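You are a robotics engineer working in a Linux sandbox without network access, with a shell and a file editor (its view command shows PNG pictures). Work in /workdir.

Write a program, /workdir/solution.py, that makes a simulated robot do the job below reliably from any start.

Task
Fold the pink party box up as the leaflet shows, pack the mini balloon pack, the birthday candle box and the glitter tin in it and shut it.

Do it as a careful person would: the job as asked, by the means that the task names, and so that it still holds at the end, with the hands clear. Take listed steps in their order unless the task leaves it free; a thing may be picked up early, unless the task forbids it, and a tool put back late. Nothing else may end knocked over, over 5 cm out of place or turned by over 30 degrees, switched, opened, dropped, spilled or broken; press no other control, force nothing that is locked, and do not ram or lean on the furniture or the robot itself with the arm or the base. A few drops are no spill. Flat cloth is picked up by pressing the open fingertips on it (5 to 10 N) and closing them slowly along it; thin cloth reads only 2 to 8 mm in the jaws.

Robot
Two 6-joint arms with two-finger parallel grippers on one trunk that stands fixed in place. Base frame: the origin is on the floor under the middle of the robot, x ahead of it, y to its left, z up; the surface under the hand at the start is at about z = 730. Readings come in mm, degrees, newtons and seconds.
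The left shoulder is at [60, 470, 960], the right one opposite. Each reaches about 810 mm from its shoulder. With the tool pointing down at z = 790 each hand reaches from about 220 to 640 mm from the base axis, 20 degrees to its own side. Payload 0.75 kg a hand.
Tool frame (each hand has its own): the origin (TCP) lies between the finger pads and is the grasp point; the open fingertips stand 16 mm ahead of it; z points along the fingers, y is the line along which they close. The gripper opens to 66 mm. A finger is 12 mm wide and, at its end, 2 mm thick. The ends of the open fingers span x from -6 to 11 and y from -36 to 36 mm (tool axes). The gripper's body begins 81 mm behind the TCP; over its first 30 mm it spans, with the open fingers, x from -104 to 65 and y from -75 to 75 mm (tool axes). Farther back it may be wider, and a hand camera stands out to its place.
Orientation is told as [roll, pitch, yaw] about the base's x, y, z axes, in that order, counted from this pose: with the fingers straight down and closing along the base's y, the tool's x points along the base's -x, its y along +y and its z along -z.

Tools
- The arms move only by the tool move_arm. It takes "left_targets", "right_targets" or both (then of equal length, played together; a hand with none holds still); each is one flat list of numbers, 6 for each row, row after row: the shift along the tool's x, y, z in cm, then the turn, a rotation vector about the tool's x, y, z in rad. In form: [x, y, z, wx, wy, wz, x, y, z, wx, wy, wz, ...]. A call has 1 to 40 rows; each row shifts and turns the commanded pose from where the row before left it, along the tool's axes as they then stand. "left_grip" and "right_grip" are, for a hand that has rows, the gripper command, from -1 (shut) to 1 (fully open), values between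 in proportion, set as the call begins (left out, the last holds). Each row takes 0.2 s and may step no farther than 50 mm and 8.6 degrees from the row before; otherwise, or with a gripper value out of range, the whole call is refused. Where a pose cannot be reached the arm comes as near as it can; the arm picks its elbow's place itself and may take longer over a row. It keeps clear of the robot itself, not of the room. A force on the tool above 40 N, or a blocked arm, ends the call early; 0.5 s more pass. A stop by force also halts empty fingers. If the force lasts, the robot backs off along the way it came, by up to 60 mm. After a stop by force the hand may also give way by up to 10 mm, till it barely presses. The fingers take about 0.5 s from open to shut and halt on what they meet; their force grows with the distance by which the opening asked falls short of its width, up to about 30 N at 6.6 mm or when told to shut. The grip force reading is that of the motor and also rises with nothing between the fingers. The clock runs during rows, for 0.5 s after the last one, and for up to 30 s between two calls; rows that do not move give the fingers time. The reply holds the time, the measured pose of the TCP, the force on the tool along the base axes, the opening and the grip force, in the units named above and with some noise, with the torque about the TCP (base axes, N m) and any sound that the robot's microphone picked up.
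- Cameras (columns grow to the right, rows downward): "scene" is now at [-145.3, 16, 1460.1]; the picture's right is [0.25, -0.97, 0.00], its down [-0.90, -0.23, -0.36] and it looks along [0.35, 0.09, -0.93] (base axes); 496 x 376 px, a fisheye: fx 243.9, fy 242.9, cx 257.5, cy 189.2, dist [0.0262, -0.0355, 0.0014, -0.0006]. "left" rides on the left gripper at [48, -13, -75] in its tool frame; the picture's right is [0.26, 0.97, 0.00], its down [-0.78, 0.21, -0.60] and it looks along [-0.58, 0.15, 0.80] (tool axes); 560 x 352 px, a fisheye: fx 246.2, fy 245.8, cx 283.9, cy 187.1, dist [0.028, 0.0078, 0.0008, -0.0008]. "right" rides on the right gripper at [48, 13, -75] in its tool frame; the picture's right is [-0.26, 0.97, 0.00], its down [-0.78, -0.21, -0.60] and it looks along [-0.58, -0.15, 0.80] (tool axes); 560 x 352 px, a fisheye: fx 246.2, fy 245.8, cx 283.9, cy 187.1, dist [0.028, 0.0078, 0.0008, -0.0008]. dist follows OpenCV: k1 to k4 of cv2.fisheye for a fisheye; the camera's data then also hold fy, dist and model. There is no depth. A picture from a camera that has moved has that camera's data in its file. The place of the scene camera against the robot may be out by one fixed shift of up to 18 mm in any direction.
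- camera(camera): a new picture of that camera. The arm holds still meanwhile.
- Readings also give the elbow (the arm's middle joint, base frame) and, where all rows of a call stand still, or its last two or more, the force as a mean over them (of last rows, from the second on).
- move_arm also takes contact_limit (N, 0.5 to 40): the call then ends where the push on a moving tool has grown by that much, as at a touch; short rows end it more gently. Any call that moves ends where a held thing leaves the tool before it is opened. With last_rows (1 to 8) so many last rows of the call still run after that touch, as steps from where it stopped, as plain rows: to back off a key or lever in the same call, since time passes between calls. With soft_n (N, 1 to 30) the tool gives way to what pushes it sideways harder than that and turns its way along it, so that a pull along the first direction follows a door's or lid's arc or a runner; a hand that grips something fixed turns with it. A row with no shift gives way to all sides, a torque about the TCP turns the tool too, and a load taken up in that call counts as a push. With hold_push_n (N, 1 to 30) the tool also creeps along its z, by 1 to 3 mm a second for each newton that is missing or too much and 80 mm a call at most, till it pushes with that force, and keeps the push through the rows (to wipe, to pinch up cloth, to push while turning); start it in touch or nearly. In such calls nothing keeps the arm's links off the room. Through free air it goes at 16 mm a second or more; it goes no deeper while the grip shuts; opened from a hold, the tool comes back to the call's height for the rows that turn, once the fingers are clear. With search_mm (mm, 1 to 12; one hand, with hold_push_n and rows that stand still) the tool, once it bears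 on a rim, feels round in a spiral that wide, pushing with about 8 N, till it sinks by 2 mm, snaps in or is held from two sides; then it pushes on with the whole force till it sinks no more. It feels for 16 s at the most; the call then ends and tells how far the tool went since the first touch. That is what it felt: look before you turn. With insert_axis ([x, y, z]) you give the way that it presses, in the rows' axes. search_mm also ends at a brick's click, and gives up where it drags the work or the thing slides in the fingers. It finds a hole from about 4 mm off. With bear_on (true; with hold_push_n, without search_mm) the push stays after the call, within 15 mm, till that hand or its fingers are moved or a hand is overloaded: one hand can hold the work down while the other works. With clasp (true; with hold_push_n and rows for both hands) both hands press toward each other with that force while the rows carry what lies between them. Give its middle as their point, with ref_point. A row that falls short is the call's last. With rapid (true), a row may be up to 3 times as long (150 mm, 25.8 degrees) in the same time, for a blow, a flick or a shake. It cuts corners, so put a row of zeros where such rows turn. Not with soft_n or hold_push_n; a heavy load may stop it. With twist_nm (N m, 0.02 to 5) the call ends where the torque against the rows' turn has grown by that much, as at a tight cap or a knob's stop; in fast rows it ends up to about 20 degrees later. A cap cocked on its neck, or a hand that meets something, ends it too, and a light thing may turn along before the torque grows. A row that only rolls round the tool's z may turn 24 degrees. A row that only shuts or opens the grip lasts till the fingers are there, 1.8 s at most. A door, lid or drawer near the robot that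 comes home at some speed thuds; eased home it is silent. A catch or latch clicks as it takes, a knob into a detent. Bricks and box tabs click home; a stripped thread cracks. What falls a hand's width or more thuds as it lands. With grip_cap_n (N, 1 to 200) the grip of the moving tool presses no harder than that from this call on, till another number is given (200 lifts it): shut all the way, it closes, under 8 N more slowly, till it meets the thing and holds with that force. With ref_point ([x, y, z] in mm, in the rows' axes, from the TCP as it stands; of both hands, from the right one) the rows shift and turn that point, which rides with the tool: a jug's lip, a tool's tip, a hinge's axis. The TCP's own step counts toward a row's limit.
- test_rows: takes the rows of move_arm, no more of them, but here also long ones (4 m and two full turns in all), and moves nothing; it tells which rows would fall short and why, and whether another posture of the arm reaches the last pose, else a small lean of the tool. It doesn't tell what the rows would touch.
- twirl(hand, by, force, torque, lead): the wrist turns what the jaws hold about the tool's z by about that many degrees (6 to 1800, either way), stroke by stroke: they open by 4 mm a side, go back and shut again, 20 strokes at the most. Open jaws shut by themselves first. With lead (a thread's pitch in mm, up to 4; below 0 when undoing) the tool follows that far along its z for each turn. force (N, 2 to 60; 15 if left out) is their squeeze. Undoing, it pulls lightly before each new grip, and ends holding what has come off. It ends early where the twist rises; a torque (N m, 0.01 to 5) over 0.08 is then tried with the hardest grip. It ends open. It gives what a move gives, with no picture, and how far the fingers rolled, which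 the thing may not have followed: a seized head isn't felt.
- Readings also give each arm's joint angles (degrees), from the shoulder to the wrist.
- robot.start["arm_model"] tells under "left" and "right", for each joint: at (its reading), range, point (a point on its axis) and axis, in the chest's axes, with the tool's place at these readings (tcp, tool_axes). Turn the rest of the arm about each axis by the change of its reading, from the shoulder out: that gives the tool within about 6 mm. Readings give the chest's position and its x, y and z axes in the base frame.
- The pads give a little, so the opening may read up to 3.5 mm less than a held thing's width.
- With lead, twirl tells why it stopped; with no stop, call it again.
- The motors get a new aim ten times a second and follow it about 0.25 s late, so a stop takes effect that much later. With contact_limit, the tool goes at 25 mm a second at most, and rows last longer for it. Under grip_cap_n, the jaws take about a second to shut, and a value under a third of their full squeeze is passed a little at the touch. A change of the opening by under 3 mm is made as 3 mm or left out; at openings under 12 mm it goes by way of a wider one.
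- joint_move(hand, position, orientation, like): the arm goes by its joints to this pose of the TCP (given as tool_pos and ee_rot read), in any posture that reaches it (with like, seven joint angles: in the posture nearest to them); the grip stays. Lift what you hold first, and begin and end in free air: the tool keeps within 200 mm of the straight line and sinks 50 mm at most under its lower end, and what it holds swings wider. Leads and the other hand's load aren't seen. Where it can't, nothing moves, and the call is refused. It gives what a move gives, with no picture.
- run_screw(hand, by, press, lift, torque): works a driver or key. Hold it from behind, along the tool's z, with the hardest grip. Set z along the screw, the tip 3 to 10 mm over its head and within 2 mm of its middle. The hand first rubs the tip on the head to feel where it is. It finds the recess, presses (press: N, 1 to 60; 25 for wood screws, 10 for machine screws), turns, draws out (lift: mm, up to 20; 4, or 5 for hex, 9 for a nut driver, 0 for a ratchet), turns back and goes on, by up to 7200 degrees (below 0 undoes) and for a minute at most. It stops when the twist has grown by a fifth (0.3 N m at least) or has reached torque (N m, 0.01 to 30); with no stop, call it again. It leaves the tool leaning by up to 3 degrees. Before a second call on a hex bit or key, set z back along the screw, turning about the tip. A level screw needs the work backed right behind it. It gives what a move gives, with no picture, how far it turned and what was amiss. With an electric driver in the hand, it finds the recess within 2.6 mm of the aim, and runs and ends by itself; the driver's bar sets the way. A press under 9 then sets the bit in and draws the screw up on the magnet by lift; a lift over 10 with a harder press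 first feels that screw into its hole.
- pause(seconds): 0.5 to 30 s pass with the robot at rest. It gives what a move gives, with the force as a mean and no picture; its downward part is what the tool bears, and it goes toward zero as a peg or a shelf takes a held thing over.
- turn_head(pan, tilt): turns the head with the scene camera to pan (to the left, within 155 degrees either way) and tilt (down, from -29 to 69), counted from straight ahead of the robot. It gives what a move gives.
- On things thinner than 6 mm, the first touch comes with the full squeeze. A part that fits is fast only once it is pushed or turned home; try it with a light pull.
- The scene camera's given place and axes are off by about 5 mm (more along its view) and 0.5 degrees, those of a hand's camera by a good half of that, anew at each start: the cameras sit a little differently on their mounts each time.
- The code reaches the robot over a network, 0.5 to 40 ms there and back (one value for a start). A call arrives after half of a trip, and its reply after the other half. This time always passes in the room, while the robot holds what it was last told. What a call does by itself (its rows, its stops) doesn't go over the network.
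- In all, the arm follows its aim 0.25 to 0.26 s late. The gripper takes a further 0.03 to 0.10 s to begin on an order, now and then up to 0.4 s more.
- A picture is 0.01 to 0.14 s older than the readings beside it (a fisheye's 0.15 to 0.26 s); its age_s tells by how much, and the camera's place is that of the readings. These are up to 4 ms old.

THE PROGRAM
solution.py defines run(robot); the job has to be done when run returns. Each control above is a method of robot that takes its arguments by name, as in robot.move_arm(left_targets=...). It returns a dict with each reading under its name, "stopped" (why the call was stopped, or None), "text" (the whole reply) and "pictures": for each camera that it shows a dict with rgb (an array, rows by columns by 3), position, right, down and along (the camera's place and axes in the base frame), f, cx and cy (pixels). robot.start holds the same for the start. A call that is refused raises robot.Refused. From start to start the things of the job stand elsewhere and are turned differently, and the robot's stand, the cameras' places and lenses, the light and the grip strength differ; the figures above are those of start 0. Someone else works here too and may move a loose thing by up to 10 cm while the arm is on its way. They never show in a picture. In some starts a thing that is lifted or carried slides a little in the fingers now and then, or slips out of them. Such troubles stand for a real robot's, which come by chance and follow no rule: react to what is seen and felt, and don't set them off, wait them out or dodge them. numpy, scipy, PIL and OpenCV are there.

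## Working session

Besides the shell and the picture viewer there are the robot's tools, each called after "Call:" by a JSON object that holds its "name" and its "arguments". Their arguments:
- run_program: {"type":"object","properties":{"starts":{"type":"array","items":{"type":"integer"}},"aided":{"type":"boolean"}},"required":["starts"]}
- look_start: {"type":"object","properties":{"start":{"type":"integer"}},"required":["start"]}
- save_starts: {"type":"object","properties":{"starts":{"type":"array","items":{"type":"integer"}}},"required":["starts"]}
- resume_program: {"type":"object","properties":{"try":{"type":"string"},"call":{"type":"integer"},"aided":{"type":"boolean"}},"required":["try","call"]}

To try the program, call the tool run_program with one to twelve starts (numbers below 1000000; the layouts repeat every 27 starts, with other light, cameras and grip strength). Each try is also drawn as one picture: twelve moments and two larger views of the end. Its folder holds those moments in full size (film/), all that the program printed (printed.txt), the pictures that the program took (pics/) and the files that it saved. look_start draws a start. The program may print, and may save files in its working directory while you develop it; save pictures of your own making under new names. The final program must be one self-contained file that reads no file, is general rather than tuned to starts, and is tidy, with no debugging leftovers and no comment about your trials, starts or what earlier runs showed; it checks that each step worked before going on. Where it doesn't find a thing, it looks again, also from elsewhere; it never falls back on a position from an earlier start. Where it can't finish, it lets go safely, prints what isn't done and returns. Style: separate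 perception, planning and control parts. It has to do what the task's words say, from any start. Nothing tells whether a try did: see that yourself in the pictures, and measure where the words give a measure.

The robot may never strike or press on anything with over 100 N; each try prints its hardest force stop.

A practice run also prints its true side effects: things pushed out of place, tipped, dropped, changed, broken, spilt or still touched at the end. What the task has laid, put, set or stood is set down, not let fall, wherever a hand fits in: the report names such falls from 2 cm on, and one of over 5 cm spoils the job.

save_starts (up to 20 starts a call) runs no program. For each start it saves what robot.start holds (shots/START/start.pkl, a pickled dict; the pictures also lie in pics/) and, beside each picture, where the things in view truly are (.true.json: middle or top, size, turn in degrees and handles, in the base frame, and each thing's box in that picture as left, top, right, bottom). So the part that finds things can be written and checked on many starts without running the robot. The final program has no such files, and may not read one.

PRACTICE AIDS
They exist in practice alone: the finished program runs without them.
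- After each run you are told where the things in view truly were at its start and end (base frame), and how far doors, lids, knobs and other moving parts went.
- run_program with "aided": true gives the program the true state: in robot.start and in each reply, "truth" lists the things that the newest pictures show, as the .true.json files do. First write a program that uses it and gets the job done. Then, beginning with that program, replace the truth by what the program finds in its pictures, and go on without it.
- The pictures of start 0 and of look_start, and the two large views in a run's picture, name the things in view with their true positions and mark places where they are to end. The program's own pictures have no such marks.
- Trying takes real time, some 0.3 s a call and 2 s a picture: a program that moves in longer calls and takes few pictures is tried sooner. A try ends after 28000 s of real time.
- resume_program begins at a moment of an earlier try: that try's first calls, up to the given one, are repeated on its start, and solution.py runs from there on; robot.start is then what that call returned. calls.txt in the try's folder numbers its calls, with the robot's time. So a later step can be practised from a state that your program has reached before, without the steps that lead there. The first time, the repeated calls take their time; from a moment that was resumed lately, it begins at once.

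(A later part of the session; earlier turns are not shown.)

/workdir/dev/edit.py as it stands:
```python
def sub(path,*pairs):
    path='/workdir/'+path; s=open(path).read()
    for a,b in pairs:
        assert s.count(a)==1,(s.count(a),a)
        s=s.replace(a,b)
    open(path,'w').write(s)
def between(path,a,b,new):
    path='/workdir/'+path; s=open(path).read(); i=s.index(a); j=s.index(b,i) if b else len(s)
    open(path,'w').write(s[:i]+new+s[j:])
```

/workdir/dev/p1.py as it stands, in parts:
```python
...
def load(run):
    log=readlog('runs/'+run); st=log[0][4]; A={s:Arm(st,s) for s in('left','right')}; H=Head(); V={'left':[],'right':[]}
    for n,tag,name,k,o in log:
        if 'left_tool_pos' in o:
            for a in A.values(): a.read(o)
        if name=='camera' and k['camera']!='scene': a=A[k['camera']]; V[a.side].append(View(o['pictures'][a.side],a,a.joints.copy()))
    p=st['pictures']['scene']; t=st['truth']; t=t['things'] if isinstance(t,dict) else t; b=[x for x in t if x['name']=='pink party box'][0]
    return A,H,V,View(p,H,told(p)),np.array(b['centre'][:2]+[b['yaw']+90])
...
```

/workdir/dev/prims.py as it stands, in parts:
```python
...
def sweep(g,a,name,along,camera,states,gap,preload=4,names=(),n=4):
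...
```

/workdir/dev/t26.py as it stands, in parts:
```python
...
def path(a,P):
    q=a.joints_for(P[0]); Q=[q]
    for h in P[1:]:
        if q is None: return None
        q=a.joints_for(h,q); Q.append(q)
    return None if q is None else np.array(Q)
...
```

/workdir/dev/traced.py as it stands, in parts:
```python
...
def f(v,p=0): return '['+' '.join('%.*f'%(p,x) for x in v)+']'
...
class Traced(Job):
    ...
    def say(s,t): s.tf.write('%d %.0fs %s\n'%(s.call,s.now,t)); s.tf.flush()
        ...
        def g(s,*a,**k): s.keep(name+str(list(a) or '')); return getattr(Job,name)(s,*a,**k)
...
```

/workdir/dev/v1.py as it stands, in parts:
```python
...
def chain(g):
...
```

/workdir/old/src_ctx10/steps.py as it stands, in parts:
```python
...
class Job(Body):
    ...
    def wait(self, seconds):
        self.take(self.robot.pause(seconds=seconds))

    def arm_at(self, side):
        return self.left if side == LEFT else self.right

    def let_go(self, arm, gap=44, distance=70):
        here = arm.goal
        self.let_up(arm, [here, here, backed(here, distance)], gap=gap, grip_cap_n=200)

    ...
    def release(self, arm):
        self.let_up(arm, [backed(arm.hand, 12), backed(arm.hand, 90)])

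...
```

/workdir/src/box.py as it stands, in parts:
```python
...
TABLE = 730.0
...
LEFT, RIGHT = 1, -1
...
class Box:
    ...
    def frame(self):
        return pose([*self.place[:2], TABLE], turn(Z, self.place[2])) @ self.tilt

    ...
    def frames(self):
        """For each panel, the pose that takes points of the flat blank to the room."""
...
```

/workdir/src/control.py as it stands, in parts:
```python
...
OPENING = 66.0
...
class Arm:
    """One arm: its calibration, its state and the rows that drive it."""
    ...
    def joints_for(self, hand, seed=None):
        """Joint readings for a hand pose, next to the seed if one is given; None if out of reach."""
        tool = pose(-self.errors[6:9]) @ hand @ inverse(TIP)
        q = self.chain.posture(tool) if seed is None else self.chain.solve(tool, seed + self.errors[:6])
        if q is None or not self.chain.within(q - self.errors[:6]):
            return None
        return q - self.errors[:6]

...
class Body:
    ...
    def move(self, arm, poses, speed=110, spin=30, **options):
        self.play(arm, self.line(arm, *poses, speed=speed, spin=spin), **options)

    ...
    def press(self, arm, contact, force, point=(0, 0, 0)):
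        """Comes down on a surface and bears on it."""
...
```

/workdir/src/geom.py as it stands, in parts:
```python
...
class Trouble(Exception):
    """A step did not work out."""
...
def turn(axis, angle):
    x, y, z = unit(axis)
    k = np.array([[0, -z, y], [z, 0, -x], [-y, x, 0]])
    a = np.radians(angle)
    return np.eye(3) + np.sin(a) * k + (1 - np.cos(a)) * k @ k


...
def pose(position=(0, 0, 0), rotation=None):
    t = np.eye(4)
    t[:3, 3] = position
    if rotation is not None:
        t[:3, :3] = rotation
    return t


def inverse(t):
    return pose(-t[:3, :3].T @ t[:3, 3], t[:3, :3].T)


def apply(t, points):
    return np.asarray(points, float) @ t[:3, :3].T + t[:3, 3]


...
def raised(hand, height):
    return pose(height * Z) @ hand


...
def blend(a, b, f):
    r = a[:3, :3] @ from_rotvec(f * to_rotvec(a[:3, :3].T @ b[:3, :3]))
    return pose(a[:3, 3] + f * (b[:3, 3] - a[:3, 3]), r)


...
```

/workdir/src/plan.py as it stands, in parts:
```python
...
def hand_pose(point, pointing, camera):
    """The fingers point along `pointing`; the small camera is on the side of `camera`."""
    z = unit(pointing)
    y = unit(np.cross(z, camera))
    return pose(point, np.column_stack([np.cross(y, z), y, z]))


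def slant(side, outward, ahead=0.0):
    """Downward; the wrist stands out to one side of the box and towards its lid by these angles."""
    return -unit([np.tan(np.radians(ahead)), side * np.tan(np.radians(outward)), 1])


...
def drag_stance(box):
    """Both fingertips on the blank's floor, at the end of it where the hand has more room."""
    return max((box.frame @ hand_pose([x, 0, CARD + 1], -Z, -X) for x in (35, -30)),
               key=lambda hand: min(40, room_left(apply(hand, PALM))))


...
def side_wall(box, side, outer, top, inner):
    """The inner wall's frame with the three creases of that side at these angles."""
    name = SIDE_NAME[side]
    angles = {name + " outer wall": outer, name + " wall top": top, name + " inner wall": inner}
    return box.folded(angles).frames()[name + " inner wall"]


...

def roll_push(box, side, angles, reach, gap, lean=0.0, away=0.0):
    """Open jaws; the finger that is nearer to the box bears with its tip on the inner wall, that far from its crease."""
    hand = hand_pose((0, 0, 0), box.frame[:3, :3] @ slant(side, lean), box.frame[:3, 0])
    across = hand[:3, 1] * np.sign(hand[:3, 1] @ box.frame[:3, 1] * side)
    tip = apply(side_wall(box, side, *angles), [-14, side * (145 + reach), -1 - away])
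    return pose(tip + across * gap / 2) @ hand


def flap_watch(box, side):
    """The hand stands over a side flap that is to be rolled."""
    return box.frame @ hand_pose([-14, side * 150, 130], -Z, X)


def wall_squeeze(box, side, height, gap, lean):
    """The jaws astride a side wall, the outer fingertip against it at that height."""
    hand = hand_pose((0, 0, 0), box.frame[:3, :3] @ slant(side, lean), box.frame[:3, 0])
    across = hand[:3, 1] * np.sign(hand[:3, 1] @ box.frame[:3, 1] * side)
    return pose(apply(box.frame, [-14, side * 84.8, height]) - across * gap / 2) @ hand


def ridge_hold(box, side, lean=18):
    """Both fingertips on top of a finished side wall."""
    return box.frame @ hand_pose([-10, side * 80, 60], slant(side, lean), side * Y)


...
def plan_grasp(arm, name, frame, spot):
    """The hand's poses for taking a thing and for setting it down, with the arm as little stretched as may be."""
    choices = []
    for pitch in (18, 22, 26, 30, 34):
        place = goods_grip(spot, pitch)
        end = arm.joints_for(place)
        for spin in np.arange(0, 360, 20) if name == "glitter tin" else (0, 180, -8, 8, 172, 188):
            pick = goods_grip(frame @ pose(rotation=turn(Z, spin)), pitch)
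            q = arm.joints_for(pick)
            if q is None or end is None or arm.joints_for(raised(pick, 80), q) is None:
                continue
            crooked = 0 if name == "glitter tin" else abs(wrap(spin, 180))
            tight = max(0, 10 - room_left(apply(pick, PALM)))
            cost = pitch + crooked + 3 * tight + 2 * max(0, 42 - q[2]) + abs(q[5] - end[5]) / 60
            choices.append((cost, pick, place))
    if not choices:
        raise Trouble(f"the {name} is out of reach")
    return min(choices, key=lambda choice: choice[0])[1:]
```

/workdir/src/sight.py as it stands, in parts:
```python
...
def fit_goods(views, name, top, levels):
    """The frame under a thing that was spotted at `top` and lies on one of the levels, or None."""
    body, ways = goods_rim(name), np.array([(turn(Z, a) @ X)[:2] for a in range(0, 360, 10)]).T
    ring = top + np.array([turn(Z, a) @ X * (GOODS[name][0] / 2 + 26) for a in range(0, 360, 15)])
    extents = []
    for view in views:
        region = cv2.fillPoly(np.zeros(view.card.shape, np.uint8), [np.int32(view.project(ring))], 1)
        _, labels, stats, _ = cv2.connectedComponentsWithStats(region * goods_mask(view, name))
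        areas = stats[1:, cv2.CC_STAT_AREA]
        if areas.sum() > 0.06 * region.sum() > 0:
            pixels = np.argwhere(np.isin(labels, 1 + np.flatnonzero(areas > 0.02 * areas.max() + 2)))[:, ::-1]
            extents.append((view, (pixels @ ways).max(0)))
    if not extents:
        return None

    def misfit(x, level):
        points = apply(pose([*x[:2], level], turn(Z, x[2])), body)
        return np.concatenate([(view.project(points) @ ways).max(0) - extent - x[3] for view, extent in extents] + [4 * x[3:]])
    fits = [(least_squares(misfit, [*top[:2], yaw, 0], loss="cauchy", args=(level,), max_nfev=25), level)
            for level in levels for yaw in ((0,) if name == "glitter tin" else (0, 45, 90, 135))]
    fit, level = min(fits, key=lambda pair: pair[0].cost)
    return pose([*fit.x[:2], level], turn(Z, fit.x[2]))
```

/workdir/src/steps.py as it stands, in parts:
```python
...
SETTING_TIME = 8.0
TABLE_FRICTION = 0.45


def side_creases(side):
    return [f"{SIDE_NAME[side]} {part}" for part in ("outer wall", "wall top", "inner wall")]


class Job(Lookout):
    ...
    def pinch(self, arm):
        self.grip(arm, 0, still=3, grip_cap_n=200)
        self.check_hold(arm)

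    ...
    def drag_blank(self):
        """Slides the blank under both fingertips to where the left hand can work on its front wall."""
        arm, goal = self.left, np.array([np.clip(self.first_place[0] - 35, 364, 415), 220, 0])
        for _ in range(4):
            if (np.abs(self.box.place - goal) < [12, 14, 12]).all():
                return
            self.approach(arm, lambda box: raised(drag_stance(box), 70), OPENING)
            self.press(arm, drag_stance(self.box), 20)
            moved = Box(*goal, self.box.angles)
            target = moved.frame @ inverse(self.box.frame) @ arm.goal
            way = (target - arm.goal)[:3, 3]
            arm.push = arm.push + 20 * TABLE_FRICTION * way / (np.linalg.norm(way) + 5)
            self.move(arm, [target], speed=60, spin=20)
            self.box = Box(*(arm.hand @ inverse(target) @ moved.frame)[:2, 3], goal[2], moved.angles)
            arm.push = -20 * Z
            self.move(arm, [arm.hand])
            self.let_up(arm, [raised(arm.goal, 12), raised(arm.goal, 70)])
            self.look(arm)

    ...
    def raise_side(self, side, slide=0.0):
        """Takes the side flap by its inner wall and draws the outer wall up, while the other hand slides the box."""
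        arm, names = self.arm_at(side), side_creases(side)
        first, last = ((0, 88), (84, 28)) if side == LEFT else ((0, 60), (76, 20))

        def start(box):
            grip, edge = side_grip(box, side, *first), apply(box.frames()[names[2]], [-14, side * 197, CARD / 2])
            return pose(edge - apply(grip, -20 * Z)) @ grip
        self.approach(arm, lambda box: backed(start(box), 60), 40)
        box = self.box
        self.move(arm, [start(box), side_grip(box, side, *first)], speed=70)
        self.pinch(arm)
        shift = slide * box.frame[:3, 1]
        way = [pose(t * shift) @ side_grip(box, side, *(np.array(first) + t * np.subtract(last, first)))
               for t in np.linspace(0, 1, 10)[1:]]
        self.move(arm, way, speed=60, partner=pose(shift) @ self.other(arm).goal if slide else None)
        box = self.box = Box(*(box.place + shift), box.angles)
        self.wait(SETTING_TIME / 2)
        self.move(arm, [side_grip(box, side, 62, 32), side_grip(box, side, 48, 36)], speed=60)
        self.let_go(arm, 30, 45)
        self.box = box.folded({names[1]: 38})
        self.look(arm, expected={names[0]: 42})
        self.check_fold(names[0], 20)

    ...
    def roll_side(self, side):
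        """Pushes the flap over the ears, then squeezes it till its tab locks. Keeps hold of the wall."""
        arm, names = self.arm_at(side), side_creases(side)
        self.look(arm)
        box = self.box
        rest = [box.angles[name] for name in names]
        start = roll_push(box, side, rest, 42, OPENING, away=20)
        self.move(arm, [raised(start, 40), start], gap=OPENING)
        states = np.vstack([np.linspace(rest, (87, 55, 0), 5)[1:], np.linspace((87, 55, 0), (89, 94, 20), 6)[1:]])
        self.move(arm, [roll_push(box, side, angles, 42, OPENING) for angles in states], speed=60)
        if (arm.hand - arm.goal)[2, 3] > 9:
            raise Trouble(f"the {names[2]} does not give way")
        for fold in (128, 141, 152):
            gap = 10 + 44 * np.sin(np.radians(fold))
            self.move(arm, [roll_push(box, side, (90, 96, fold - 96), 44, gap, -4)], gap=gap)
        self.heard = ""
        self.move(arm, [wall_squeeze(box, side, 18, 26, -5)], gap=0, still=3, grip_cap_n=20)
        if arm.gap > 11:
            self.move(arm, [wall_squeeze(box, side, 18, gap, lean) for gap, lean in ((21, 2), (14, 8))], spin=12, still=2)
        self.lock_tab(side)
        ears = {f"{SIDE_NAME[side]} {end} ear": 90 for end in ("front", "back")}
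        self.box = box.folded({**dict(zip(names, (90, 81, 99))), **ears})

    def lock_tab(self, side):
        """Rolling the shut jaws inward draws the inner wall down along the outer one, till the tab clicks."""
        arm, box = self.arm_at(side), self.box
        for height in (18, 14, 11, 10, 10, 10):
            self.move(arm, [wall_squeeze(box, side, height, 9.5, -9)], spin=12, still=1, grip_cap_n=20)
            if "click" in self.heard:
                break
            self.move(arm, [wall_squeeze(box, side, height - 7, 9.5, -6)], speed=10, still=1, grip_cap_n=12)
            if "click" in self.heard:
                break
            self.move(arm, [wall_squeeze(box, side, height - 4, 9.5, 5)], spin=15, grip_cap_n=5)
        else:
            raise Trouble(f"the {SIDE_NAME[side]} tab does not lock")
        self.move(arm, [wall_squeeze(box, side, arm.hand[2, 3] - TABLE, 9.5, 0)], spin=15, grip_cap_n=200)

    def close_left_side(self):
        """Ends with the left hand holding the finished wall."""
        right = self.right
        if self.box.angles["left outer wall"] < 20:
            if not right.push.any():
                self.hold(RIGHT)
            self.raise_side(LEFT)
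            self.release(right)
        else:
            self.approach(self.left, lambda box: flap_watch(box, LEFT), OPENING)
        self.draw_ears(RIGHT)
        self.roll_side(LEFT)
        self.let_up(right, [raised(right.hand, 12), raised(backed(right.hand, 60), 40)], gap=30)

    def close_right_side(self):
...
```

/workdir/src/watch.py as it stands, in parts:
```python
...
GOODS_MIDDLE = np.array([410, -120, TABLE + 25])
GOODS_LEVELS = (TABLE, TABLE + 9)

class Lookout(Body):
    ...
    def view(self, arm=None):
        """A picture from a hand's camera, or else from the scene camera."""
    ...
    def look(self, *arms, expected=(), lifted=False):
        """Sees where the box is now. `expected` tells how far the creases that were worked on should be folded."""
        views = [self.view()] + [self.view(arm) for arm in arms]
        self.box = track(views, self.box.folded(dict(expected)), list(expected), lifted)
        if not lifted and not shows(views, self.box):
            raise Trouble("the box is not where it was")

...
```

```bash
cd /workdir && cat dev/edit.py && cd dev && python3 p11.py 074_start27 074_start29; sed -n '/== drag_blank/,/== lever_front/p' ../runs/074_start2[789]/trace.txt | cut -c1-170 | head -70
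```

```text
def sub(path,*pairs):
    path='/workdir/'+path; s=open(path).read()
    for a,b in pairs:
        assert s.count(a)==1,(s.count(a),a)
        s=s.replace(a,b)
    open(path,'w').write(s)
def between(path,a,b,new):
    path='/workdir/'+path; s=open(path).read(); i=s.index(a); j=s.index(b,i) if b else len(s)
    open(path,'w').write(s[:i]+new+s[j:])
074_start27 312 balloon pack  730: [1.0 -2.2] cost 3.7 bias -2.6 739: [2.1 -1.8] cost 6.0 bias 0.9
074_start27 315 balloon pack  730: [2.6 -1.7] cost 4.4 bias -2.6 739: [1.7 -2.1] cost 5.5 bias 0.9
074_start27 318 balloon pack  730: [1.5 -2.1] cost 4.0 bias -2.5 739: [2.2 -1.8] cost 6.1 bias 1.0
074_start27 321 balloon pack  730: [2.5 -1.6] cost 4.0 bias -2.6 739: [1.7 -2.0] cost 5.6 bias 0.9
074_start27 324 balloon pack  730: [1.4 -2.3] cost 4.0 bias -2.5 739: [2.2 -2.0] cost 5.7 bias 1.0
074_start29 314 balloon pack  730: [5.7 0.5] cost 5.0 bias -3.4 739: [6.2 1.4] cost 4.4 bias 0.1
074_start29 334 candle box  730: [8.0 0.0] cost 6.2 bias -2.8 739: [6.5 0.7] cost 4.8 bias 0.1
074_start29 337 candle box  730: [6.8 1.5] cost 5.7 bias -2.3 739: [6.5 0.6] cost 5.5 bias 0.3
074_start29 357 glitter tin  730: [4.8 1.8] cost 4.0 bias -2.5 739: [6.3 1.1] cost 2.4 bias -0.4
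074_start29 360 glitter tin  730: [5.8 1.0] cost 4.1 bias -2.4 739: [6.8 0.8] cost 2.7 bias -0.5
57 92s == drag_blank
58 95s swing<approach:29<drag_blank l [38 -1 75] e[-1 0 0] g66.1 F[-7 5 2] 
61 96s LOOK approach:30<drag_blank moved[-0.3 0.3 0.0][0.0 -0.0 -0.0] err[3.3 -1.3 0.5][0.0 -0.0 -0.2] 
62 98s press<drag_blank:57<raise_long_walls l [36 -1 12] e[1 0 0] g66.1 F[-7 4 3] 
63 99s press<drag_blank:57<raise_long_walls l [38 -2 4] e[-0 -0 -0] g66.1 F[-8 4 4] 
64 100s press<drag_blank:57<raise_long_walls l [39 -2 4] e[0 -1 -1] g66.1 F[-5 3 20] 
65 101s drag_blank:62<raise_long_walls l [42 -0 3] e[-7 -10 -1] g65.5 F[-14 0 20]  box[349 214 -4 -0]
66 102s drag_blank:65<raise_long_walls l [43 -1 3] e[0 -0 0] g65.8 F[-4 6 20] 
67 103s drag_blank:66<raise_long_walls l [41 -1 72] e[-2 -1 -1] g66.1 F[-1 2 -6] 
69 104s drag_blank:67<raise_long_walls 
70 104s LOOK drag_blank:67<raise_long_walls moved[-4.2 0.8 0.0][0.0 0.0 -3.8] err[3.3 -1.6 0.2][0.0 0.2 -0.1] 
70 104s == lever_front_wall
57 91s == drag_blank
58 94s swing<approach:29<drag_blank l [35 -4 75] e[-1 -1 1] g65.9 F[-7 6 2] 
61 95s LOOK approach:30<drag_blank moved[-0.3 0.4 0.0][0.0 -0.0 -0.1] err[0.8 -2.2 0.5][0.0 -0.0 -0.6] 
62 97s press<drag_blank:57<raise_long_walls l [32 -3 12] e[-0 -1 -0] g65.9 F[-8 4 3] 
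63 98s press<drag_blank:57<raise_long_walls l [36 -3 5] e[-0 -0 0] g65.9 F[-8 4 4] 
64 99s press<drag_blank:57<raise_long_walls l [36 -2 3] e[-0 0 -1] g65.9 F[-7 4 21] 
65 99s press<drag_blank:57<raise_long_walls l [36 -2 3] e[-0 0 0] g65.9 F[-7 4 23] 
66 101s drag_blank:62<raise_long_walls l [38 -3 3] e[-10 -7 1] g65.9 F[9 -4 -1]  box[351 219 -2 -0] STOP stopped in row 5 (left hand): the force on the tool passed its li
66 101s CLEAR stopped in row 5 (left hand): the force on the tool passed its limit at 40 N (the readings are from after the stop)
67 102s back_out:522<clear_hands r [-3 -377 274] e[-0 0 -0] g65.9 F[1 1 0] 
68 103s back_out:523<clear_hands r [-3 -377 273] e[-0 0 -0] g65.9 F[1 1 0] 
69 104s back_out:522<clear_hands l [34 -2 5] e[-4 2 -1] g65.9 F[8 -4 -6] 
70 105s back_out:523<clear_hands l [31 -2 50] e[-6 1 -3] g65.9 F[-2 1 -5] 
71 106s park<clear_hands:515 
72 107s park<clear_hands:515 r [-4 -369 270] e[0 0 0] g65.9 F[7 8 3] 
73 108s park<clear_hands:515 
74 110s park<clear_hands:515 l [-27 181 278] e[-0 1 -2] g65.9 F[7 -3 2] 
75 111s find_box 
77 114s swing l [-87 12 239] e[2 1 -0] g65.9 F[6 -5 1] 
78 115s survey 
80 118s swing l [-28 181 279] e[-1 1 -1] g65.9 F[-8 1 -4] 
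81 121s swing r [-68 -79 246] e[-2 2 1] g65.9 F[-1 -6 0] 
82 122s survey 
84 125s swing r [-3 -368 270] e[2 1 0] g65.9 F[7 9 2] 
84 125s SURVEY [350 216 -3] true[350 219 -2] bw=-0(0) fw=2(0) lwt=3(-0)
84 125s == raise_long_walls
84 125s == drag_blank
85 128s swing<approach:29<drag_blank l [36 -2 75] e[0 1 1] g65.9 F[-7 6 2] 
88 129s LOOK approach:30<drag_blank moved[-0.4 -0.4 0.0][-0.0 -0.0 0.0] err[0.3 -3.4 0.2][0.0 0.3 -0.6] 
89 130s press<drag_blank:57<raise_long_walls l [32 -4 11] e[0 0 -0] g65.9 F[-8 6 4] 
90 131s press<drag_blank:57<raise_long_walls l [35 -5 4] e[-1 -1 0] g65.9 F[-8 5 4] 
91 132s press<drag_blank:57<raise_long_walls l [35 -5 3] e[0 -1 -1] g65.9 F[-1 -0 20] 
92 133s press<drag_blank:57<raise_long_walls l [35 -5 3] e[0 -1 -0] g65.9 F[-2 0 23] 
93 134s drag_blank:62<raise_long_walls l [36 -5 3] e[-9 -8 -0] g65.9 F[-15 2 22]  box[354 218 -2 0]
94 134s drag_blank:65<raise_long_walls l [36 -4 3] e[0 0 0] g65.9 F[8 -5 18] 
95 136s drag_blank:66<raise_long_walls l [36 -6 72] e[-1 -1 0] g65.9 F[-1 1 -6] 
97 137s drag_blank:67<raise_long_walls 
98 137s LOOK drag_blank:67<raise_long_walls moved[-1.3 1.8 0.0][-0.0 -0.0 -2.1] err[0.2 -3.5 -0.4][0.0 0.0 -0.6] 
98 137s == lever_front_wall
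57 92s == drag_blank
58 95s swing<approach:29<drag_blank l [39 -0 76] e[-2 -1 1] g66.1 F[-7 5 2] 
61 96s LOOK approach:30<drag_blank moved[-0.4 0.4 0.0][0.0 -0.0 -0.0] err[6.0 0.9 0.5][0.0 0.0 0.1] 
62 98s press<drag_blank:57<raise_long_walls l [39 -1 12] e[1 -2 -0] g66.1 F[-8 3 2] 
63 99s press<drag_blank:57<raise_long_walls l [41 3 5] e[-0 2 0] g66.1 F[-8 4 3] 
64 100s press<drag_blank:57<raise_long_walls l [41 3 4] e[0 2 0] g65.8 F[-6 3 22] 
65 101s drag_blank:62<raise_long_walls l [43 -1 4] e[4 9 0] g66.1 F[-10 13 24]  box[360 231 -1 -0]
66 102s drag_blank:65<raise_long_walls l [43 -1 4] e[0 -0 0] g66.1 F[6 -5 20] 
67 103s drag_blank:66<raise_long_walls l [44 1 73] e[-1 3 -1] g66.1 F[-1 -0 -5] 
69 104s drag_blank:67<raise_long_walls 
70 104s LOOK drag_blank:67<raise_long_walls moved[-2.9 4.0 0.0][0.0 -0.0 -0.8] err[6.5 0.5 -0.3][0.1 0.0 0.0] 
70 104s == lever_front_wall
```

```bash
cd /workdir && python3 - <<'E'
import sys; sys.path.insert(0,'dev')
from edit import *
sub('src/plan.py',("abs(q[5] - end[5]) / 60\n","(abs(q[5] - end[5]) + 2 * abs(q[5] - arm.aim[5])) / 60\n"))
between('src/sight.py',"    fits = [(least_squares(misfit",None,'''
    def fit_on(level):
        yaws = (0,) if name == "glitter tin" else (0, 45, 90, 135)
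        fits = [least_squares(misfit, [*top[:2], yaw, 0], loss="cauchy", args=(level,), max_nfev=25) for yaw in yaws]
        x, y, yaw, rim_width = min(fits, key=lambda fit: fit.cost).x
        return abs(rim_width - 0.3) + 0.8 * levels.index(level), pose([x, y, level], turn(Z, yaw))
    return min(map(fit_on, levels), key=lambda fit: fit[0])[1]
''')
sub('src/watch.py',("GOODS_LEVELS = (TABLE, TABLE + 9)","GOODS_LEVELS = (TABLE + 9, TABLE)"))
sub('src/steps.py',("self.press(arm, drag_stance(self.box), 20)","self.press(arm, drag_stance(self.box), DRAG_PRESS)"),
("arm.push + 20 * TABLE_FRICTION","arm.push + DRAG_PRESS * TABLE_FRICTION"),("arm.push = -20 * Z\n","arm.push = -DRAG_PRESS * Z\n"),
("TABLE_FRICTION = 0.45\n","TABLE_FRICTION = 0.45\nDRAG_PRESS = 14.0\n"))
E
cat > solution.py <<'E'
import sys; sys.path.insert(0,'/workdir/dev')
from traced import *
def run(robot):
    s=Traced(robot,resume=('074_start28',314)); side=RIGHT
    arm, names = s.arm_at(side), side_creases(side)
    s.look(arm); box=s.box
    rest = [box.angles[name] for name in names]; s.say(str(rest))
    start = roll_push(box, side, rest, 42, OPENING, away=20)
    s.move(arm, [raised(start, 40), start], gap=OPENING)
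    states = np.vstack([np.linspace(rest, (87, 55, 0), 5)[1:], np.linspace((87, 55, 0), (89, 94, 20), 6)[1:]])
    for a in [rest,*states]:
        s.move(arm, [roll_push(box, side, a, 42, OPENING)], speed=60); s.view(); s.say(f(a)+f([s.ang[n] for n in names]))
E
```

```text
(no output)
```

Call:
{"name": "resume_program", "arguments": {"try": "074_start28", "call": 314, "aided": true}}

```text
start 28: the program ran to its end; ended at 507 s after 24 calls; force stops 1, the hardest at 40 N; side effects: partybox right inner is still touched; partybox left roll is still touched; picture: runs/075_start28/film.png
truly, at the start (base frame, mm): pink party box middle [309.0, 226.0, 731.0], turned -98.0 degrees; mini balloon pack middle [439.0, -95.0, 747.0], turned -37.0 degrees; pink party box inside top [313.0, 226.0, 733.0], turned -98.0 degrees; birthday candle box middle [329.0, -225.0, 747.0], turned -44.0 degrees; glitter tin middle [384.0, -160.0, 747.0], turned -41.0 degrees; goods board middle [384.0, -160.0, 734.0], turned -41.0 degrees; pink party box right inner wall middle [286.0, 56.0, 731.0], turned to -0.0 degrees (shut 90.0, open 0.0); pink party box right wall top middle [290.0, 86.0, 731.0], turned to -0.0 degrees (shut 90.0, open 0.0); pink party box back wall middle [388.0, 215.0, 731.0], turned to -0.0 degrees (shut 90.0, open 0.0); pink party box right back ear middle [372.0, 114.0, 731.0], turned to 0.0 degrees (shut 90.0, open 0.0); pink party box right outer wall middle [294.0, 116.0, 731.0], turned to -0.0 degrees (shut 90.0, open 0.0); pink party box left back ear middle [400.0, 317.0, 731.0], turned to 0.0 degrees (shut 90.0, open 0.0); pink party box lid middle [464.0, 205.0, 731.0], turned to -0.0 degrees (shut 90.0, open 0.0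); pink party box left outer wall middle [325.0, 336.0, 731.0], turned to -0.0 degrees (shut 90.0, open 0.0); pink party box front wall middle [232.0, 237.0, 731.0], turned to 0.0 degrees (shut 90.0, open 0.0); pink party box right lid wing middle [452.0, 114.0, 731.0], turned to 0.0 degrees (shut 90.0, open 0.0)
truly, at the end (base frame, mm): pink party box middle [317.0, 107.0, 731.0], turned -89.0 degrees; mini balloon pack middle [439.0, -95.0, 747.0], turned -37.0 degrees; pink party box inside top [321.0, 107.0, 733.0], turned -89.0 degrees; birthday candle box middle [329.0, -225.0, 747.0], turned -44.0 degrees; glitter tin middle [384.0, -160.0, 747.0], turned -41.0 degrees; pink party box left wall top middle [316.0, 187.0, 787.0], turned to 81.3 degrees (shut 90.0, open 0.0); pink party box right front ear middle [289.0, 23.0, 758.0], turned to 80.7 degrees (shut 90.0, open 0.0); pink party box right inner wall middle [319.0, 1.0, 771.0], turned to 7.3 degrees (shut 90.0, open 0.0); pink party box left inner wall middle [316.0, 183.0, 761.0], turned to 97.8 degrees (shut 90.0, open 0.0); pink party box left outer wall middle [316.0, 190.0, 759.0], turned to 89.6 degrees (shut 90.0, open 0.0); pink party box left front ear middle [287.0, 187.0, 758.0], turned to 89.4 degrees (shut 90.0, open 0.0); pink party box right back ear middle [348.0, 24.0, 758.0], turned to 82.5 degrees (shut 90.0, open 0.0); pink party box left back ear middle [346.0, 187.0, 758.0], turned to 89.4 degrees (shut 90.0, open 0.0); pink party box right outer wall middle [319.0, -2.0, 742.0], turned to 22.6 degrees (shut 90.0, open 0.0); pink party box right wall top middle [319.0, -24.0, 755.0], turned to 117.6 degrees (shut 90.0, open 0.0); pink party box left lid wing middle [371.0,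 200.0, 837.0], turned to 0.1 degrees (shut 90.0, open 0.0)
truly, parts that move: pink party box right inner wall turns from 90 (shut) to 0 (open) degrees: -0 at the start, -3.4 to 8.1 on the way, 7.3 at the end; pink party box right wall top turns from 90 (shut) to 0 (open) degrees: -0 at the start, -1.9 to 117.6 on the way, 117.6 at the end; pink party box back wall turns from 90 (shut) to 0 (open) degrees: -0 at the start, -0.2 to 136.2 on the way, 88.1 at the end; pink party box right back ear turns from 90 (shut) to 0 (open) degrees: 0 at the start, -1.4 to 139.6 on the way, 82.5 at the end; pink party box right outer wall turns from 90 (shut) to 0 (open) degrees: -0 at the start, -6.5 to 67.3 on the way, 22.6 at the end; pink party box left back ear turns from 90 (shut) to 0 (open) degrees: 0 at the start, -1.9 to 141.8 on the way, 89.4 at the end; pink party box lid turns from 90 (shut) to 0 (open) degrees: -0 at the start, -0.7 to 0.6 on the way, -0.5 at the end; pink party box left outer wall turns from 90 (shut) to 0 (open) degrees: -0 at the start, -0.2 to 90.5 on the way, 89.6 at the end
```

```bash
cd /workdir && cut -c1-170 runs/075_start28/trace.txt; cat dev/pics.py
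```

```text
316 495s  fw=88 bw=87 lfe=89 lbe=89 low=90 lwt=81 liw=98 rfe=81 rbe=86 row=44 rwt=41 box[317 107 1 -1]
317 495s LOOK  moved[0.7 1.6 -0.0][-0.0 -0.0 0.2] err[-0.2 -1.3 1.3][-1.1 0.4 -1.0] 
317 495s [np.float64(34.642816893715825), np.float64(37.44380944181782), np.float64(2.5955432360549633)]
318 497s  r [-17 -195 78] e[1 0 -1] g65.9 F[0 1 3] 
319 498s  r [-14 -180 78] e[1 -1 -0] g65.9 F[-4 -9 2] row=35 rwt=49
320 498s [35 37 3][35 49 1]
321 499s  r [-14 -156 89] e[1 0 0] g65.9 F[-5 -11 1] row=44 rwt=54
322 499s [48 42 2][44 54 2]
323 500s  r [-14 -134 93] e[1 -1 -1] g65.9 F[-5 -12 1] rfe=85 row=53 rwt=59
324 500s [61 46 1][53 59 2]
325 501s  r [-13 -109 95] e[2 -1 -0] g65.9 F[-6 -12 1] row=61 rwt=68 riw=4
326 501s [74 51 1][61 68 4]
327 502s  r [-13 -86 88] e[2 -2 0] g65.9 F[-5 -15 1] row=41 rwt=57
328 502s [87 55 0][41 57 2]
329 503s  r [-13 -80 81] e[2 -3 1] g65.9 F[-7 -16 2] rbe=83 rwt=65
330 503s [87 63 4][41 66 3]
331 504s  r [-13 -75 73] e[2 -1 2] g65.9 F[-7 -14 2] rwt=77
332 504s [88 71 8][41 77 5]
333 505s  r [-13 -72 64] e[2 -1 2] g65.9 F[-7 -15 3] row=38 rwt=89 riw=7
334 505s [88 78 12][38 89 7]
335 506s  r [-13 -71 53] e[2 -0 1] g65.9 F[-4 -8 4] rfe=81 row=31 rwt=106
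336 506s [89 86 16][30 107 8]
337 507s  r [-14 -74 44] e[2 -1 2] g65.9 F[2 3 7] row=23 rwt=118
338 507s [89 94 20][23 118 7]
"""pics.py RUN call call ... : pictures of the log with the estimated box drawn -> v/a.png"""
import sys,glob; sys.path[:0]=['/workdir/dev','/workdir/src']
from base import readlog
import cv2,numpy as np
run=glob.glob('/workdir/runs/%s*'%sys.argv[1])[0]; L=readlog(run); base=int(open(run+'/trace.txt').readline().split()[0]); ims=[]
P={n+base:(k['camera'],o['pictures'][k['camera']]['rgb']) for n,tag,name,k,o in L if name=='camera'}
for c in map(int,sys.argv[2:]):
    n=min(P,key=lambda k:abs(k-c)); cam,im=P[n]; im=im[...,::-1]
    im=cv2.resize(im[80:256,110:390],None,fx=2,fy=2,interpolation=cv2.INTER_CUBIC) if cam=='scene' else im.copy()
    cv2.putText(im,'%d %s'%(n,cam),(5,20),0,.6,(255,255,255),2); ims.append(im)
if len(ims)%2 and len(ims)>1: ims.append(0*ims[0])
cv2.imwrite('/workdir/v/a.png',np.vstack([np.hstack(ims[i:i+2]) for i in range(0,len(ims),2)]))
```

```bash
cd /workdir && python3 - <<'E'
import sys; sys.path.insert(0,'dev')
from edit import *
between('src/plan.py',"def roll_push(","def flap_watch(",'''def astride(box, side, tip, gap, lean):
    """The jaws close across a side of the box; `tip` is the end of the finger that is nearer to the box's middle."""
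    hand = hand_pose((0, 0, 0), box.frame[:3, :3] @ slant(side, lean), box.frame[:3, 0])
    return pose(tip + gap / 2 * hand[:3, 1] * np.sign(hand[:3, 1] @ box.frame[:3, 1] * side)) @ hand


def flap_sweep(box, side, gap):
    """The inner finger comes down outside a raised side flap and, well below its edge, pushes it over the ears."""
    edge = apply(inverse(box.frame) @ box.frames()[SIDE_NAME[side] + " inner wall"], [0, side * 199, 0])
    out, low = max(side * edge[1], 130) + 20, np.clip(edge[2] - 18, 45, 63)
    stations = ((out, edge[2] + 30, 12), (out, low, 12), (out - 40, low, 12), (75, 63, 8), (44, 63, 0))
    return [astride(box, side, apply(box.frame, [-14, side * y, z]), gap, lean) for y, z, lean in stations]


def roll_push(box, side, angles, reach, gap, lean=0.0):
    """The inner finger bears with its tip on the inner wall, that far from its crease."""
    return astride(box, side, apply(side_wall(box, side, *angles), [-14, side * (145 + reach), -1]), gap, lean)


''')
between('src/plan.py',"def wall_squeeze(","def ridge_hold(",'''def wall_squeeze(box, side, height, gap, lean):
    """The jaws astride a side wall, the outer fingertip against it at that height."""
    return astride(box, side, apply(box.frame, [-14, side * 84.8, height]), -gap, lean)


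''')
between('src/steps.py',"        rest = [box.angles[name] for name in names]\n","        if (arm.hand - arm.goal)[2, 3] > 9:",'''        sweep = flap_sweep(box, side, OPENING)
        self.move(arm, sweep[:2], gap=OPENING)
        self.move(arm, sweep[2:] + [roll_push(box, side, (89, 94, 20), 42, OPENING)], speed=60)
''')
sub('src/steps.py',('''        if arm.gap > 11:
''','''        if arm.gap < 5:
            raise Trouble(f"the {names[2]} is not between the fingers")
        if arm.gap > 11:
'''),
('''        self.move(arm, [wall_squeeze(box, side, arm.hand[2, 3] - TABLE, 9.5, 0)], spin=15, grip_cap_n=200)
''','''        self.wait(SETTING_TIME / 2)
        self.move(arm, [arm.goal, wall_squeeze(box, side, 26, 9.5, 0)], gap=26, spin=15, speed=25, grip_cap_n=200)
'''),
('''        self.roll_side(LEFT)
''','''        self.roll_side(LEFT)
        self.pinch(self.left)
'''),
('"""Pushes the flap over the ears, then squeezes it till its tab locks. Keeps hold of the wall."""','"""Pushes the flap over the ears, then squeezes it till its tab locks. Ends with the open jaws astride the wall."""'))
E
cat > solution.py <<'E'
import sys; sys.path.insert(0,'/workdir/dev')
from traced import *
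class T(Traced):
    def move(s,arm,poses,**k):
        if k.get('speed')==60 and len(poses)==4:
            for a,b in zip([arm.goal]+poses,poses):
                for t in (.5,1): super().move(arm,[blend(a,b,t)],**k); s.view()
        else: super().move(arm,poses,**k)
def run(robot):
    s=T(robot,resume=('074_start28',314)); s.roll_side(RIGHT); s.let_go(s.right,28,70); s.release(s.left); s.wait(8); s.look(s.left,s.right)
E
```

```text
(no output)
```

Call:
{"name": "resume_program", "arguments": {"try": "074_start28", "call": 314, "aided": true}}

```text
start 28: the program ran to its end; ended at 535 s after 36 calls; force stops 0; side effects: none; picture: runs/076_start28/film.png
truly, at the start (base frame, mm): pink party box middle [309.0, 226.0, 731.0], turned -98.0 degrees; mini balloon pack middle [439.0, -95.0, 747.0], turned -37.0 degrees; pink party box inside top [313.0, 226.0, 733.0], turned -98.0 degrees; birthday candle box middle [329.0, -225.0, 747.0], turned -44.0 degrees; glitter tin middle [384.0, -160.0, 747.0], turned -41.0 degrees; goods board middle [384.0, -160.0, 734.0], turned -41.0 degrees; pink party box right inner wall middle [286.0, 56.0, 731.0], turned to -0.0 degrees (shut 90.0, open 0.0); pink party box right wall top middle [290.0, 86.0, 731.0], turned to -0.0 degrees (shut 90.0, open 0.0); pink party box back wall middle [388.0, 215.0, 731.0], turned to -0.0 degrees (shut 90.0, open 0.0); pink party box right back ear middle [372.0, 114.0, 731.0], turned to 0.0 degrees (shut 90.0, open 0.0); pink party box right outer wall middle [294.0, 116.0, 731.0], turned to -0.0 degrees (shut 90.0, open 0.0); pink party box left back ear middle [400.0, 317.0, 731.0], turned to 0.0 degrees (shut 90.0, open 0.0); pink party box lid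 middle [464.0, 205.0, 731.0], turned to -0.0 degrees (shut 90.0, open 0.0); pink party box left outer wall middle [325.0, 336.0, 731.0], turned to -0.0 degrees (shut 90.0, open 0.0); pink party box front wall middle [232.0, 237.0, 731.0], turned to 0.0 degrees (shut 90.0, open 0.0); pink party box right lid wing middle [452.0, 114.0, 731.0], turned to 0.0 degrees (shut 90.0, open 0.0)
truly, at the end (base frame, mm): pink party box middle [318.0, 110.0, 731.0], turned -89.0 degrees; mini balloon pack middle [439.0, -95.0, 747.0], turned -37.0 degrees; pink party box inside top [322.0, 110.0, 733.0], turned -89.0 degrees; birthday candle box middle [329.0, -225.0, 747.0], turned -44.0 degrees; glitter tin middle [384.0, -160.0, 747.0], turned -41.0 degrees; pink party box right wall top middle [319.0, 29.0, 787.0], turned to 85.8 degrees (shut 90.0, open 0.0); pink party box right lid wing middle [373.0, 19.0, 837.0], turned to 0.1 degrees (shut 90.0, open 0.0); pink party box left lid wing middle [369.0, 203.0, 837.0], turned to 0.1 degrees (shut 90.0, open 0.0); pink party box right inner wall middle [319.0, 33.0, 760.0], turned to 93.4 degrees (shut 90.0, open 0.0); pink party box right outer wall middle [319.0, 26.0, 759.0], turned to 89.5 degrees (shut 90.0, open 0.0); pink party box right front ear middle [290.0, 29.0, 758.0], turned to 89.4 degrees (shut 90.0, open 0.0); pink party box right back ear middle [348.0, 30.0, 758.0], turned to 89.4 degrees (shut 90.0, open 0.0); pink party box lid middle [371.0, 111.0, 836.0], turned to -0.5 degrees (shut 90.0, open 0.0); pink party box left wall top middle [316.0, 190.0, 787.0], turned to 82.4 degrees (shut 90.0, open 0.0); pink party box front wall middle [266.0, 109.0, 759.0], turned to 89.2 degrees (shut 90.0, open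 0.0); pink party box tuck flap middle [373.0, 111.0, 910.0], turned to -0.1 degrees (shut 90.0, open 0.0)
truly, parts that move: pink party box right inner wall turns from 90 (shut) to 0 (open) degrees: -0 at the start, -0.1 to 110.1 on the way, 93.4 at the end; pink party box right wall top turns from 90 (shut) to 0 (open) degrees: -0 at the start, -0 to 99.5 on the way, 85.8 at the end; pink party box back wall turns from 90 (shut) to 0 (open) degrees: -0 at the start, -0 to -0 on the way, -0 at the end; pink party box right back ear turns from 90 (shut) to 0 (open) degrees: 0 at the start, 0 to 90.5 on the way, 89.4 at the end; pink party box right outer wall turns from 90 (shut) to 0 (open) degrees: -0 at the start, -0 to 90.5 on the way, 89.5 at the end; pink party box left back ear turns from 90 (shut) to 0 (open) degrees: 0 at the start, 0 to 90 on the way, 90 at the end; pink party box lid turns from 90 (shut) to 0 (open) degrees: -0 at the start, -0.5 to -0 on the way, -0.5 at the end; pink party box left outer wall turns from 90 (shut) to 0 (open) degrees: -0 at the start, -0 to 90.5 on the way, 90.4 at the end
```

```bash
cd /workdir && cut -c1-170 $(ls -d runs/* | tail -1)/trace.txt
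```

```text
314 494s == roll_side[-1]
316 495s roll_side:305 fw=88 bw=87 lfe=89 lbe=89 low=90 lwt=81 liw=98 rfe=81 rbe=86 row=44 rwt=41 box[317 107 1 -1]
317 495s LOOK roll_side:305 moved[0.7 1.3 -0.0][-0.0 -0.0 0.2] err[-0.3 -1.6 1.3][-1.1 0.4 -1.0] 
318 497s roll_side:308 r [-15 -199 54] e[0 1 -1] g65.9 F[-1 0 3] row=34
319 498s roll_side:309 r [-15 -180 55] e[0 -0 -0] g65.9 F[-5 -8 2] rwt=48
321 499s roll_side:309 r [-15 -160 56] e[1 0 0] g65.9 F[-5 -9 3] rbe=82 row=38 rwt=60 riw=3
323 500s roll_side:309 r [-15 -135 58] e[1 -1 0] g65.9 F[-6 -9 3] rfe=85 row=51 rwt=82
325 501s roll_side:309 r [-14 -111 59] e[1 -1 0] g65.9 F[-6 -11 2] rfe=88 rbe=88 row=73 rwt=85 riw=5
327 502s roll_side:309 r [-13 -96 62] e[1 -2 1] g65.9 F[-5 -11 3] row=87 rwt=76
329 503s roll_side:309 r [-13 -81 63] e[2 -2 -0] g65.9 F[-7 -14 3] row=90
331 504s roll_side:309 r [-12 -77 54] e[2 -1 2] g65.9 F[-6 -13 4] rwt=89
333 505s roll_side:309 r [-13 -73 43] e[2 0 1] g65.9 F[-6 -13 4] rwt=99 riw=9
335 506s roll_side:314 r [-12 -67 37] e[3 -2 4] g45.4 F[-7 -18 7] riw=24
336 507s roll_side:314 r [-12 -69 27] e[3 -1 2] g37.4 F[7 12 2] rfe=90 rbe=90 riw=38
337 508s roll_side:314 r [-12 -72 24] e[3 0 4] g31.3 F[9 17 -2] riw=48
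338 509s roll_side:316 r [-12 -76 23] e[4 -1 6] g22.7 F[-8 -18 9] riw=60
339 512s roll_side:320 r [-12 -82 24] e[4 -0 5] g10.1 F[6 11 1] rwt=70 riw=110
340 514s lock_tab:329<roll_side r [-12 -83 22] e[4 0 5] g10.1 F[-6 -17 6] rwt=86 riw=94 HEARD click
341 519s lock_tab:338<roll_side 
342 520s lock_tab:339<roll_side r [-16 -84 24] e[-0 -0 -2] g25.9 F[8 15 -5] 
343 522s let_go r [-14 -84 96] e[-0 -0 -0] g29.2 F[-0 2 -5] 
344 524s release l [-5 104 144] e[0 1 -2] g50.4 F[-1 1 -6]  box[317 110 1 -1]
345 532s  
347 533s  
349 534s  
350 534s LOOK  moved[-0.3 1.2 0.0][0.0 -0.0 -0.1] err[-0.9 -3.7 0.6][0.1 1.3 -0.8] rwt=81(86) riw=99(93)
```

```bash
cd /workdir && cat > solution.py <<'E'
import sys; sys.path.insert(0,'/workdir/dev')
from traced import *
def run(robot):
    Traced(robot).run()
E
python3 - <<'E'
import json,glob
for n in range(27):
    t=json.load(open(glob.glob('/workdir/shots/%d/pics/*scene.true.json'%n)[0])); t=t['things'] if isinstance(t,dict) else t
    d={x['name']:x for x in t}; b=d['pink party box']; g=d.get('goods board',{})
    print(n,[round(v) for v in b['centre'][:2]],round(b['yaw']+90),'board',[round(v) for v in g.get('centre',[0,0])[:2]],round(g.get('yaw',0)),end=' | ' if n%2==0 else '\n')
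E
cd /workdir && (python3 dev/dry.py 11 14 2>&1 | tail -8)
```

```text
0 [308, 209] -8 board [366, -154] -20 | 1 [309, 226] -8 board [384, -160] -41
2 [350, 254] -4 board [0, 0] 0 | 3 [349, 233] 9 board [355, -154] 122
4 [366, 293] -17 board [0, 0] 0 | 5 [470, 286] 3 board [523, -154] 158
6 [409, 228] 16 board [0, 0] 0 | 7 [351, 246] -16 board [366, -158] -28
8 [341, 203] -25 board [425, -180] -106 | 9 [358, 220] -2 board [0, 0] 0
10 [378, 238] 10 board [431, -189] -76 | 11 [335, 290] -2 board [364, -79] 80
12 [328, 201] -11 board [0, 0] 0 | 13 [399, 285] 7 board [392, -103] 107
14 [437, 256] 15 board [0, 0] 0 | 15 [342, 213] 15 board [456, -146] -125
16 [321, 210] 0 board [397, -155] 9 | 17 [240, 206] 2 board [384, -157] 42
18 [416, 221] 22 board [434, -105] -87 | 19 [303, 259] 9 board [0, 0] 0
20 [380, 270] 1 board [382, -91] 88 | 21 [297, 240] 12 board [326, -123] -85
22 [265, 278] -36 board [363, -151] -120 | 23 [388, 224] -7 board [423, -159] 173
24 [316, 146] -22 board [368, -142] -97 | 25 [442, 234] 31 board [452, -131] -97
26 [366, 224] 8 board [455, -109] -79 |     ['attempt', 'attempt', 'close_left_side', 'roll_side', 'move', 'line'] the left arm does not reach [336. 346. 851.]
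11 [335. 290.  -2.] lever_front_wall/plat 12
    ['attempt', 'attempt', 'close_left_side', 'roll_side', 'move', 'line'] the left arm does not reach [336. 346. 851.]
14 [437. 256.  15.] calibrate/shelf 0
```

```bash
cd /workdir && cat dev/dry.py && cd dev && python3 - <<'E'
import sys; sys.path[:0]=['/workdir/src']
from steps import *
import pickle
st=pickle.load(open('/workdir/shots/0/start.pkl','rb'))
np.set_printoptions(precision=0,suppress=True)
for side,place in((LEFT,(340,155,0)),(RIGHT,(312,107,0))):
  a=Arm(st,SIDE_NAME[side]); n=SIDE_NAME[side]
  box=Box(*place,{n+' outer wall':42,n+' wall top':38})
  for lean in(0,6,12):
    print(side,lean,[ (lambda q: None if q is None else q)(a.joints_for(astride(box,side,apply(box.frame,[-14,side*y,z]),66,lean))) for y,z in((160,121),(160,63),(75,63))])
print(a.chain.limits.T)
E
```

```text
import sys; sys.path[:0]=['/workdir/dev','/workdir/src']
from exp import Fake
from steps import *
import steps,inspect,time
np.set_printoptions(suppress=True,linewidth=200,precision=1)
class Dry(Job):
    def __init__(s,n):
        r=Fake(n); r.Refused=ZeroDivisionError; super().__init__(r); s.G={x['name']:x for x in r.start['truth']}; b=s.G['pink party box']; s.box=Box(*b['centre'][:2],b['yaw']+90); s.worst={}; s.rows=0; s.pics=0; s.calls=0
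    def view(s,arm=None): s.pics+=1
    def look(s,*arms,expected=(),lifted=False): s.box=s.box.folded(dict(expected)); s.pics+=1+len(arms)
    def find_box(s): s.pics+=1
    def calibrate(s):
        s.park(s.right,gap=OPENING)
        for arm in(s.left,s.right):
            for h in CALIBRATION_POSES[arm.side]: s.swing(arm,h,gap=OPENING); s.pics+=1
            s.park(arm)
    def locate(s,name,*a,**k):
        x=[x for n,x in s.G.items() if n.endswith(name)][0]; return pose([*x['centre'][:2],x['foot_top_z'][0]],turn(Z,x['yaw']+90))
    def goods(s,P):
        F=[(s.locate(n),GOODS[n]) for n in GOODS]; d=F[0][0][:3,3]-F[1][0][:3,3]; F.append((pose([*F[2][0][:2,3],TABLE],turn(Z,np.degrees(np.arctan2(d[1],d[0])))),(260,130,9)))
        return min(np.linalg.norm(np.maximum(np.abs(apply(inverse(T),P)-[0,0,z[2]/2])-np.array(z)/2,0),axis=1).min() for T,z in F)
    def check_hold(s,a): pass
    def check_carried(s,a): pass
    def check_packed(s,*a): pass
    def check_fold(s,*a): pass
    def take(s,o): s.calls+=1; return super().take(dict(o,heard='click'))
    def press(s,a,c,f,point=(0,0,0)): s.move(a,[c]); a.push=-f*Z
    def glide(s,a,t,away=9*Z,**k): s.move(a,[t],**k)
    def clear_hands(s):
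        if sys.exc_info()[1]: raise
    def play(s,a,path,gap=None,*x,**k):
        fr=inspect.currentframe()
        while not fr.f_code.co_filename.endswith(('steps.py','dry.py')) or fr.f_code.co_name in('play','approach','pinch','press','glide','tow'): fr=fr.f_back
        w=fr.f_code.co_name; g=a.gap if gap is None else gap; o=s.other(a); T=cKDTree(arm_points(o,o.aim,o.gap)); s.rows+=len(path); B=box_points(s.box)
        for q in list(path)[::2]:
            P=arm_points(a,q,g); x_,y,h=P[:,0],P[:,1],P[:,2]-TABLE
            out=lambda *d:np.linalg.norm(np.maximum(d,0),axis=0).min()
            for n,v in dict(plat=out(x_-177,h-107),stand=out(490+.3*h-x_,350-y,h-230),goods=99 if 'pi' in w or 'pack' in w or s.packed else s.goods(P),blank=99 if s.packed or w in('raise_back_wall',) else s.goods(B)+6,shelf=out(560-x_,y+330),arms=T.query(P)[0].min()-10).items():
                s.worst[w,n]=min(v,s.worst.get((w,n),999))
        super().play(a,path,gap,*x,**k)
steps.spot_goods=lambda *a:1
if __name__=='__main__':
  for n in map(int,sys.argv[1:]):
    g=Dry(n); t0=time.time(); p=g.box.place
    try:
        import io,contextlib
        with contextlib.redirect_stdout(io.StringIO()): g.run()
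    except Trouble as e:
        import traceback; print('   ',[x.name for x in traceback.extract_tb(e.__traceback__)][2:],e)
    print(n,p,' '.join('%s/%s %.0f'%(*k,v) for k,v in g.worst.items() if v<12 and k[1]!='arms'))
1 0 [array([  25.,    0.,  130.,   -0.,   50., -155.]), array([  25.,    9.,  133.,   -0.,   38., -155.]), array([  38.,   15.,  123.,   -0.,   41., -142.])]
1 6 [array([  21.,   -1.,  132.,    8.,   47., -165.]), array([  21.,    9.,  135.,   10.,   34., -168.]), array([  35.,   14.,  126.,    8.,   36., -152.])]
1 12 [None, None, array([  32.,   14.,  129.,   19.,   32., -164.])]
-1 0 [array([  59.,   26.,   92.,   -0.,   63., -122.]), array([  59.,   31.,   94.,   -0.,   54., -122.]), array([  63.,   44.,   70.,   -0.,   65., -117.])]
-1 6 [array([  57.,   23.,   97.,    4.,   55., -125.]), array([  57.,   29.,  100.,    4.,   46., -126.]), array([  62.,   41.,   78.,    3.,   56., -120.])]
-1 12 [array([  55.,   21.,  102.,    9.,   47., -130.]), array([  55.,   27.,  105.,   11.,   38., -133.]), array([  61.,   38.,   84.,    8.,   47., -124.])]
[[-175. -104.    2. -175. -105. -175.]
 [ 175.   70.  178.  175.  126.  175.]]
```

```bash
cd /workdir && python3 - <<'E'
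import sys; sys.path.insert(0,'dev')
from edit import *
sub('src/plan.py',('''    out, low = max(side * edge[1], 130) + 20, np.clip(edge[2] - 18, 45, 63)
    stations = ((out, edge[2] + 30, 12), (out, low, 12), (out - 40, low, 12), (75, 63, 8), (44, 63, 0))
    return [astride(box, side, apply(box.frame, [-14, side * y, z]), gap, lean) for y, z, lean in stations]''',
'''    out, low = max(side * edge[1], 130) + 24, np.clip(edge[2] - 18, 45, 63)
    stations = ((out, edge[2] + 30), (out, low), (out - 40, low), (75, 63), (44, 63))
    return [astride(box, side, apply(box.frame, [-14, side * y, z]), gap, 0) for y, z in stations]'''))
E
python3 dev/dry.py 11 14 22 25 2>&1 | tail -8
```

```text
    ['attempt', 'attempt', 'close_left_side', 'roll_side'] the left inner wall is not between the fingers
11 [335. 290.  -2.] lever_front_wall/plat 12
    ['attempt', 'attempt', 'close_left_side', 'roll_side'] the left inner wall is not between the fingers
14 [437. 256.  15.] calibrate/shelf 0
    ['attempt', 'attempt', 'close_left_side', 'roll_side'] the left inner wall is not between the fingers
22 [265. 278. -36.] 
    ['attempt', 'attempt', 'close_left_side', 'roll_side'] the left inner wall is not between the fingers
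25 [442. 234.  31.] 
```

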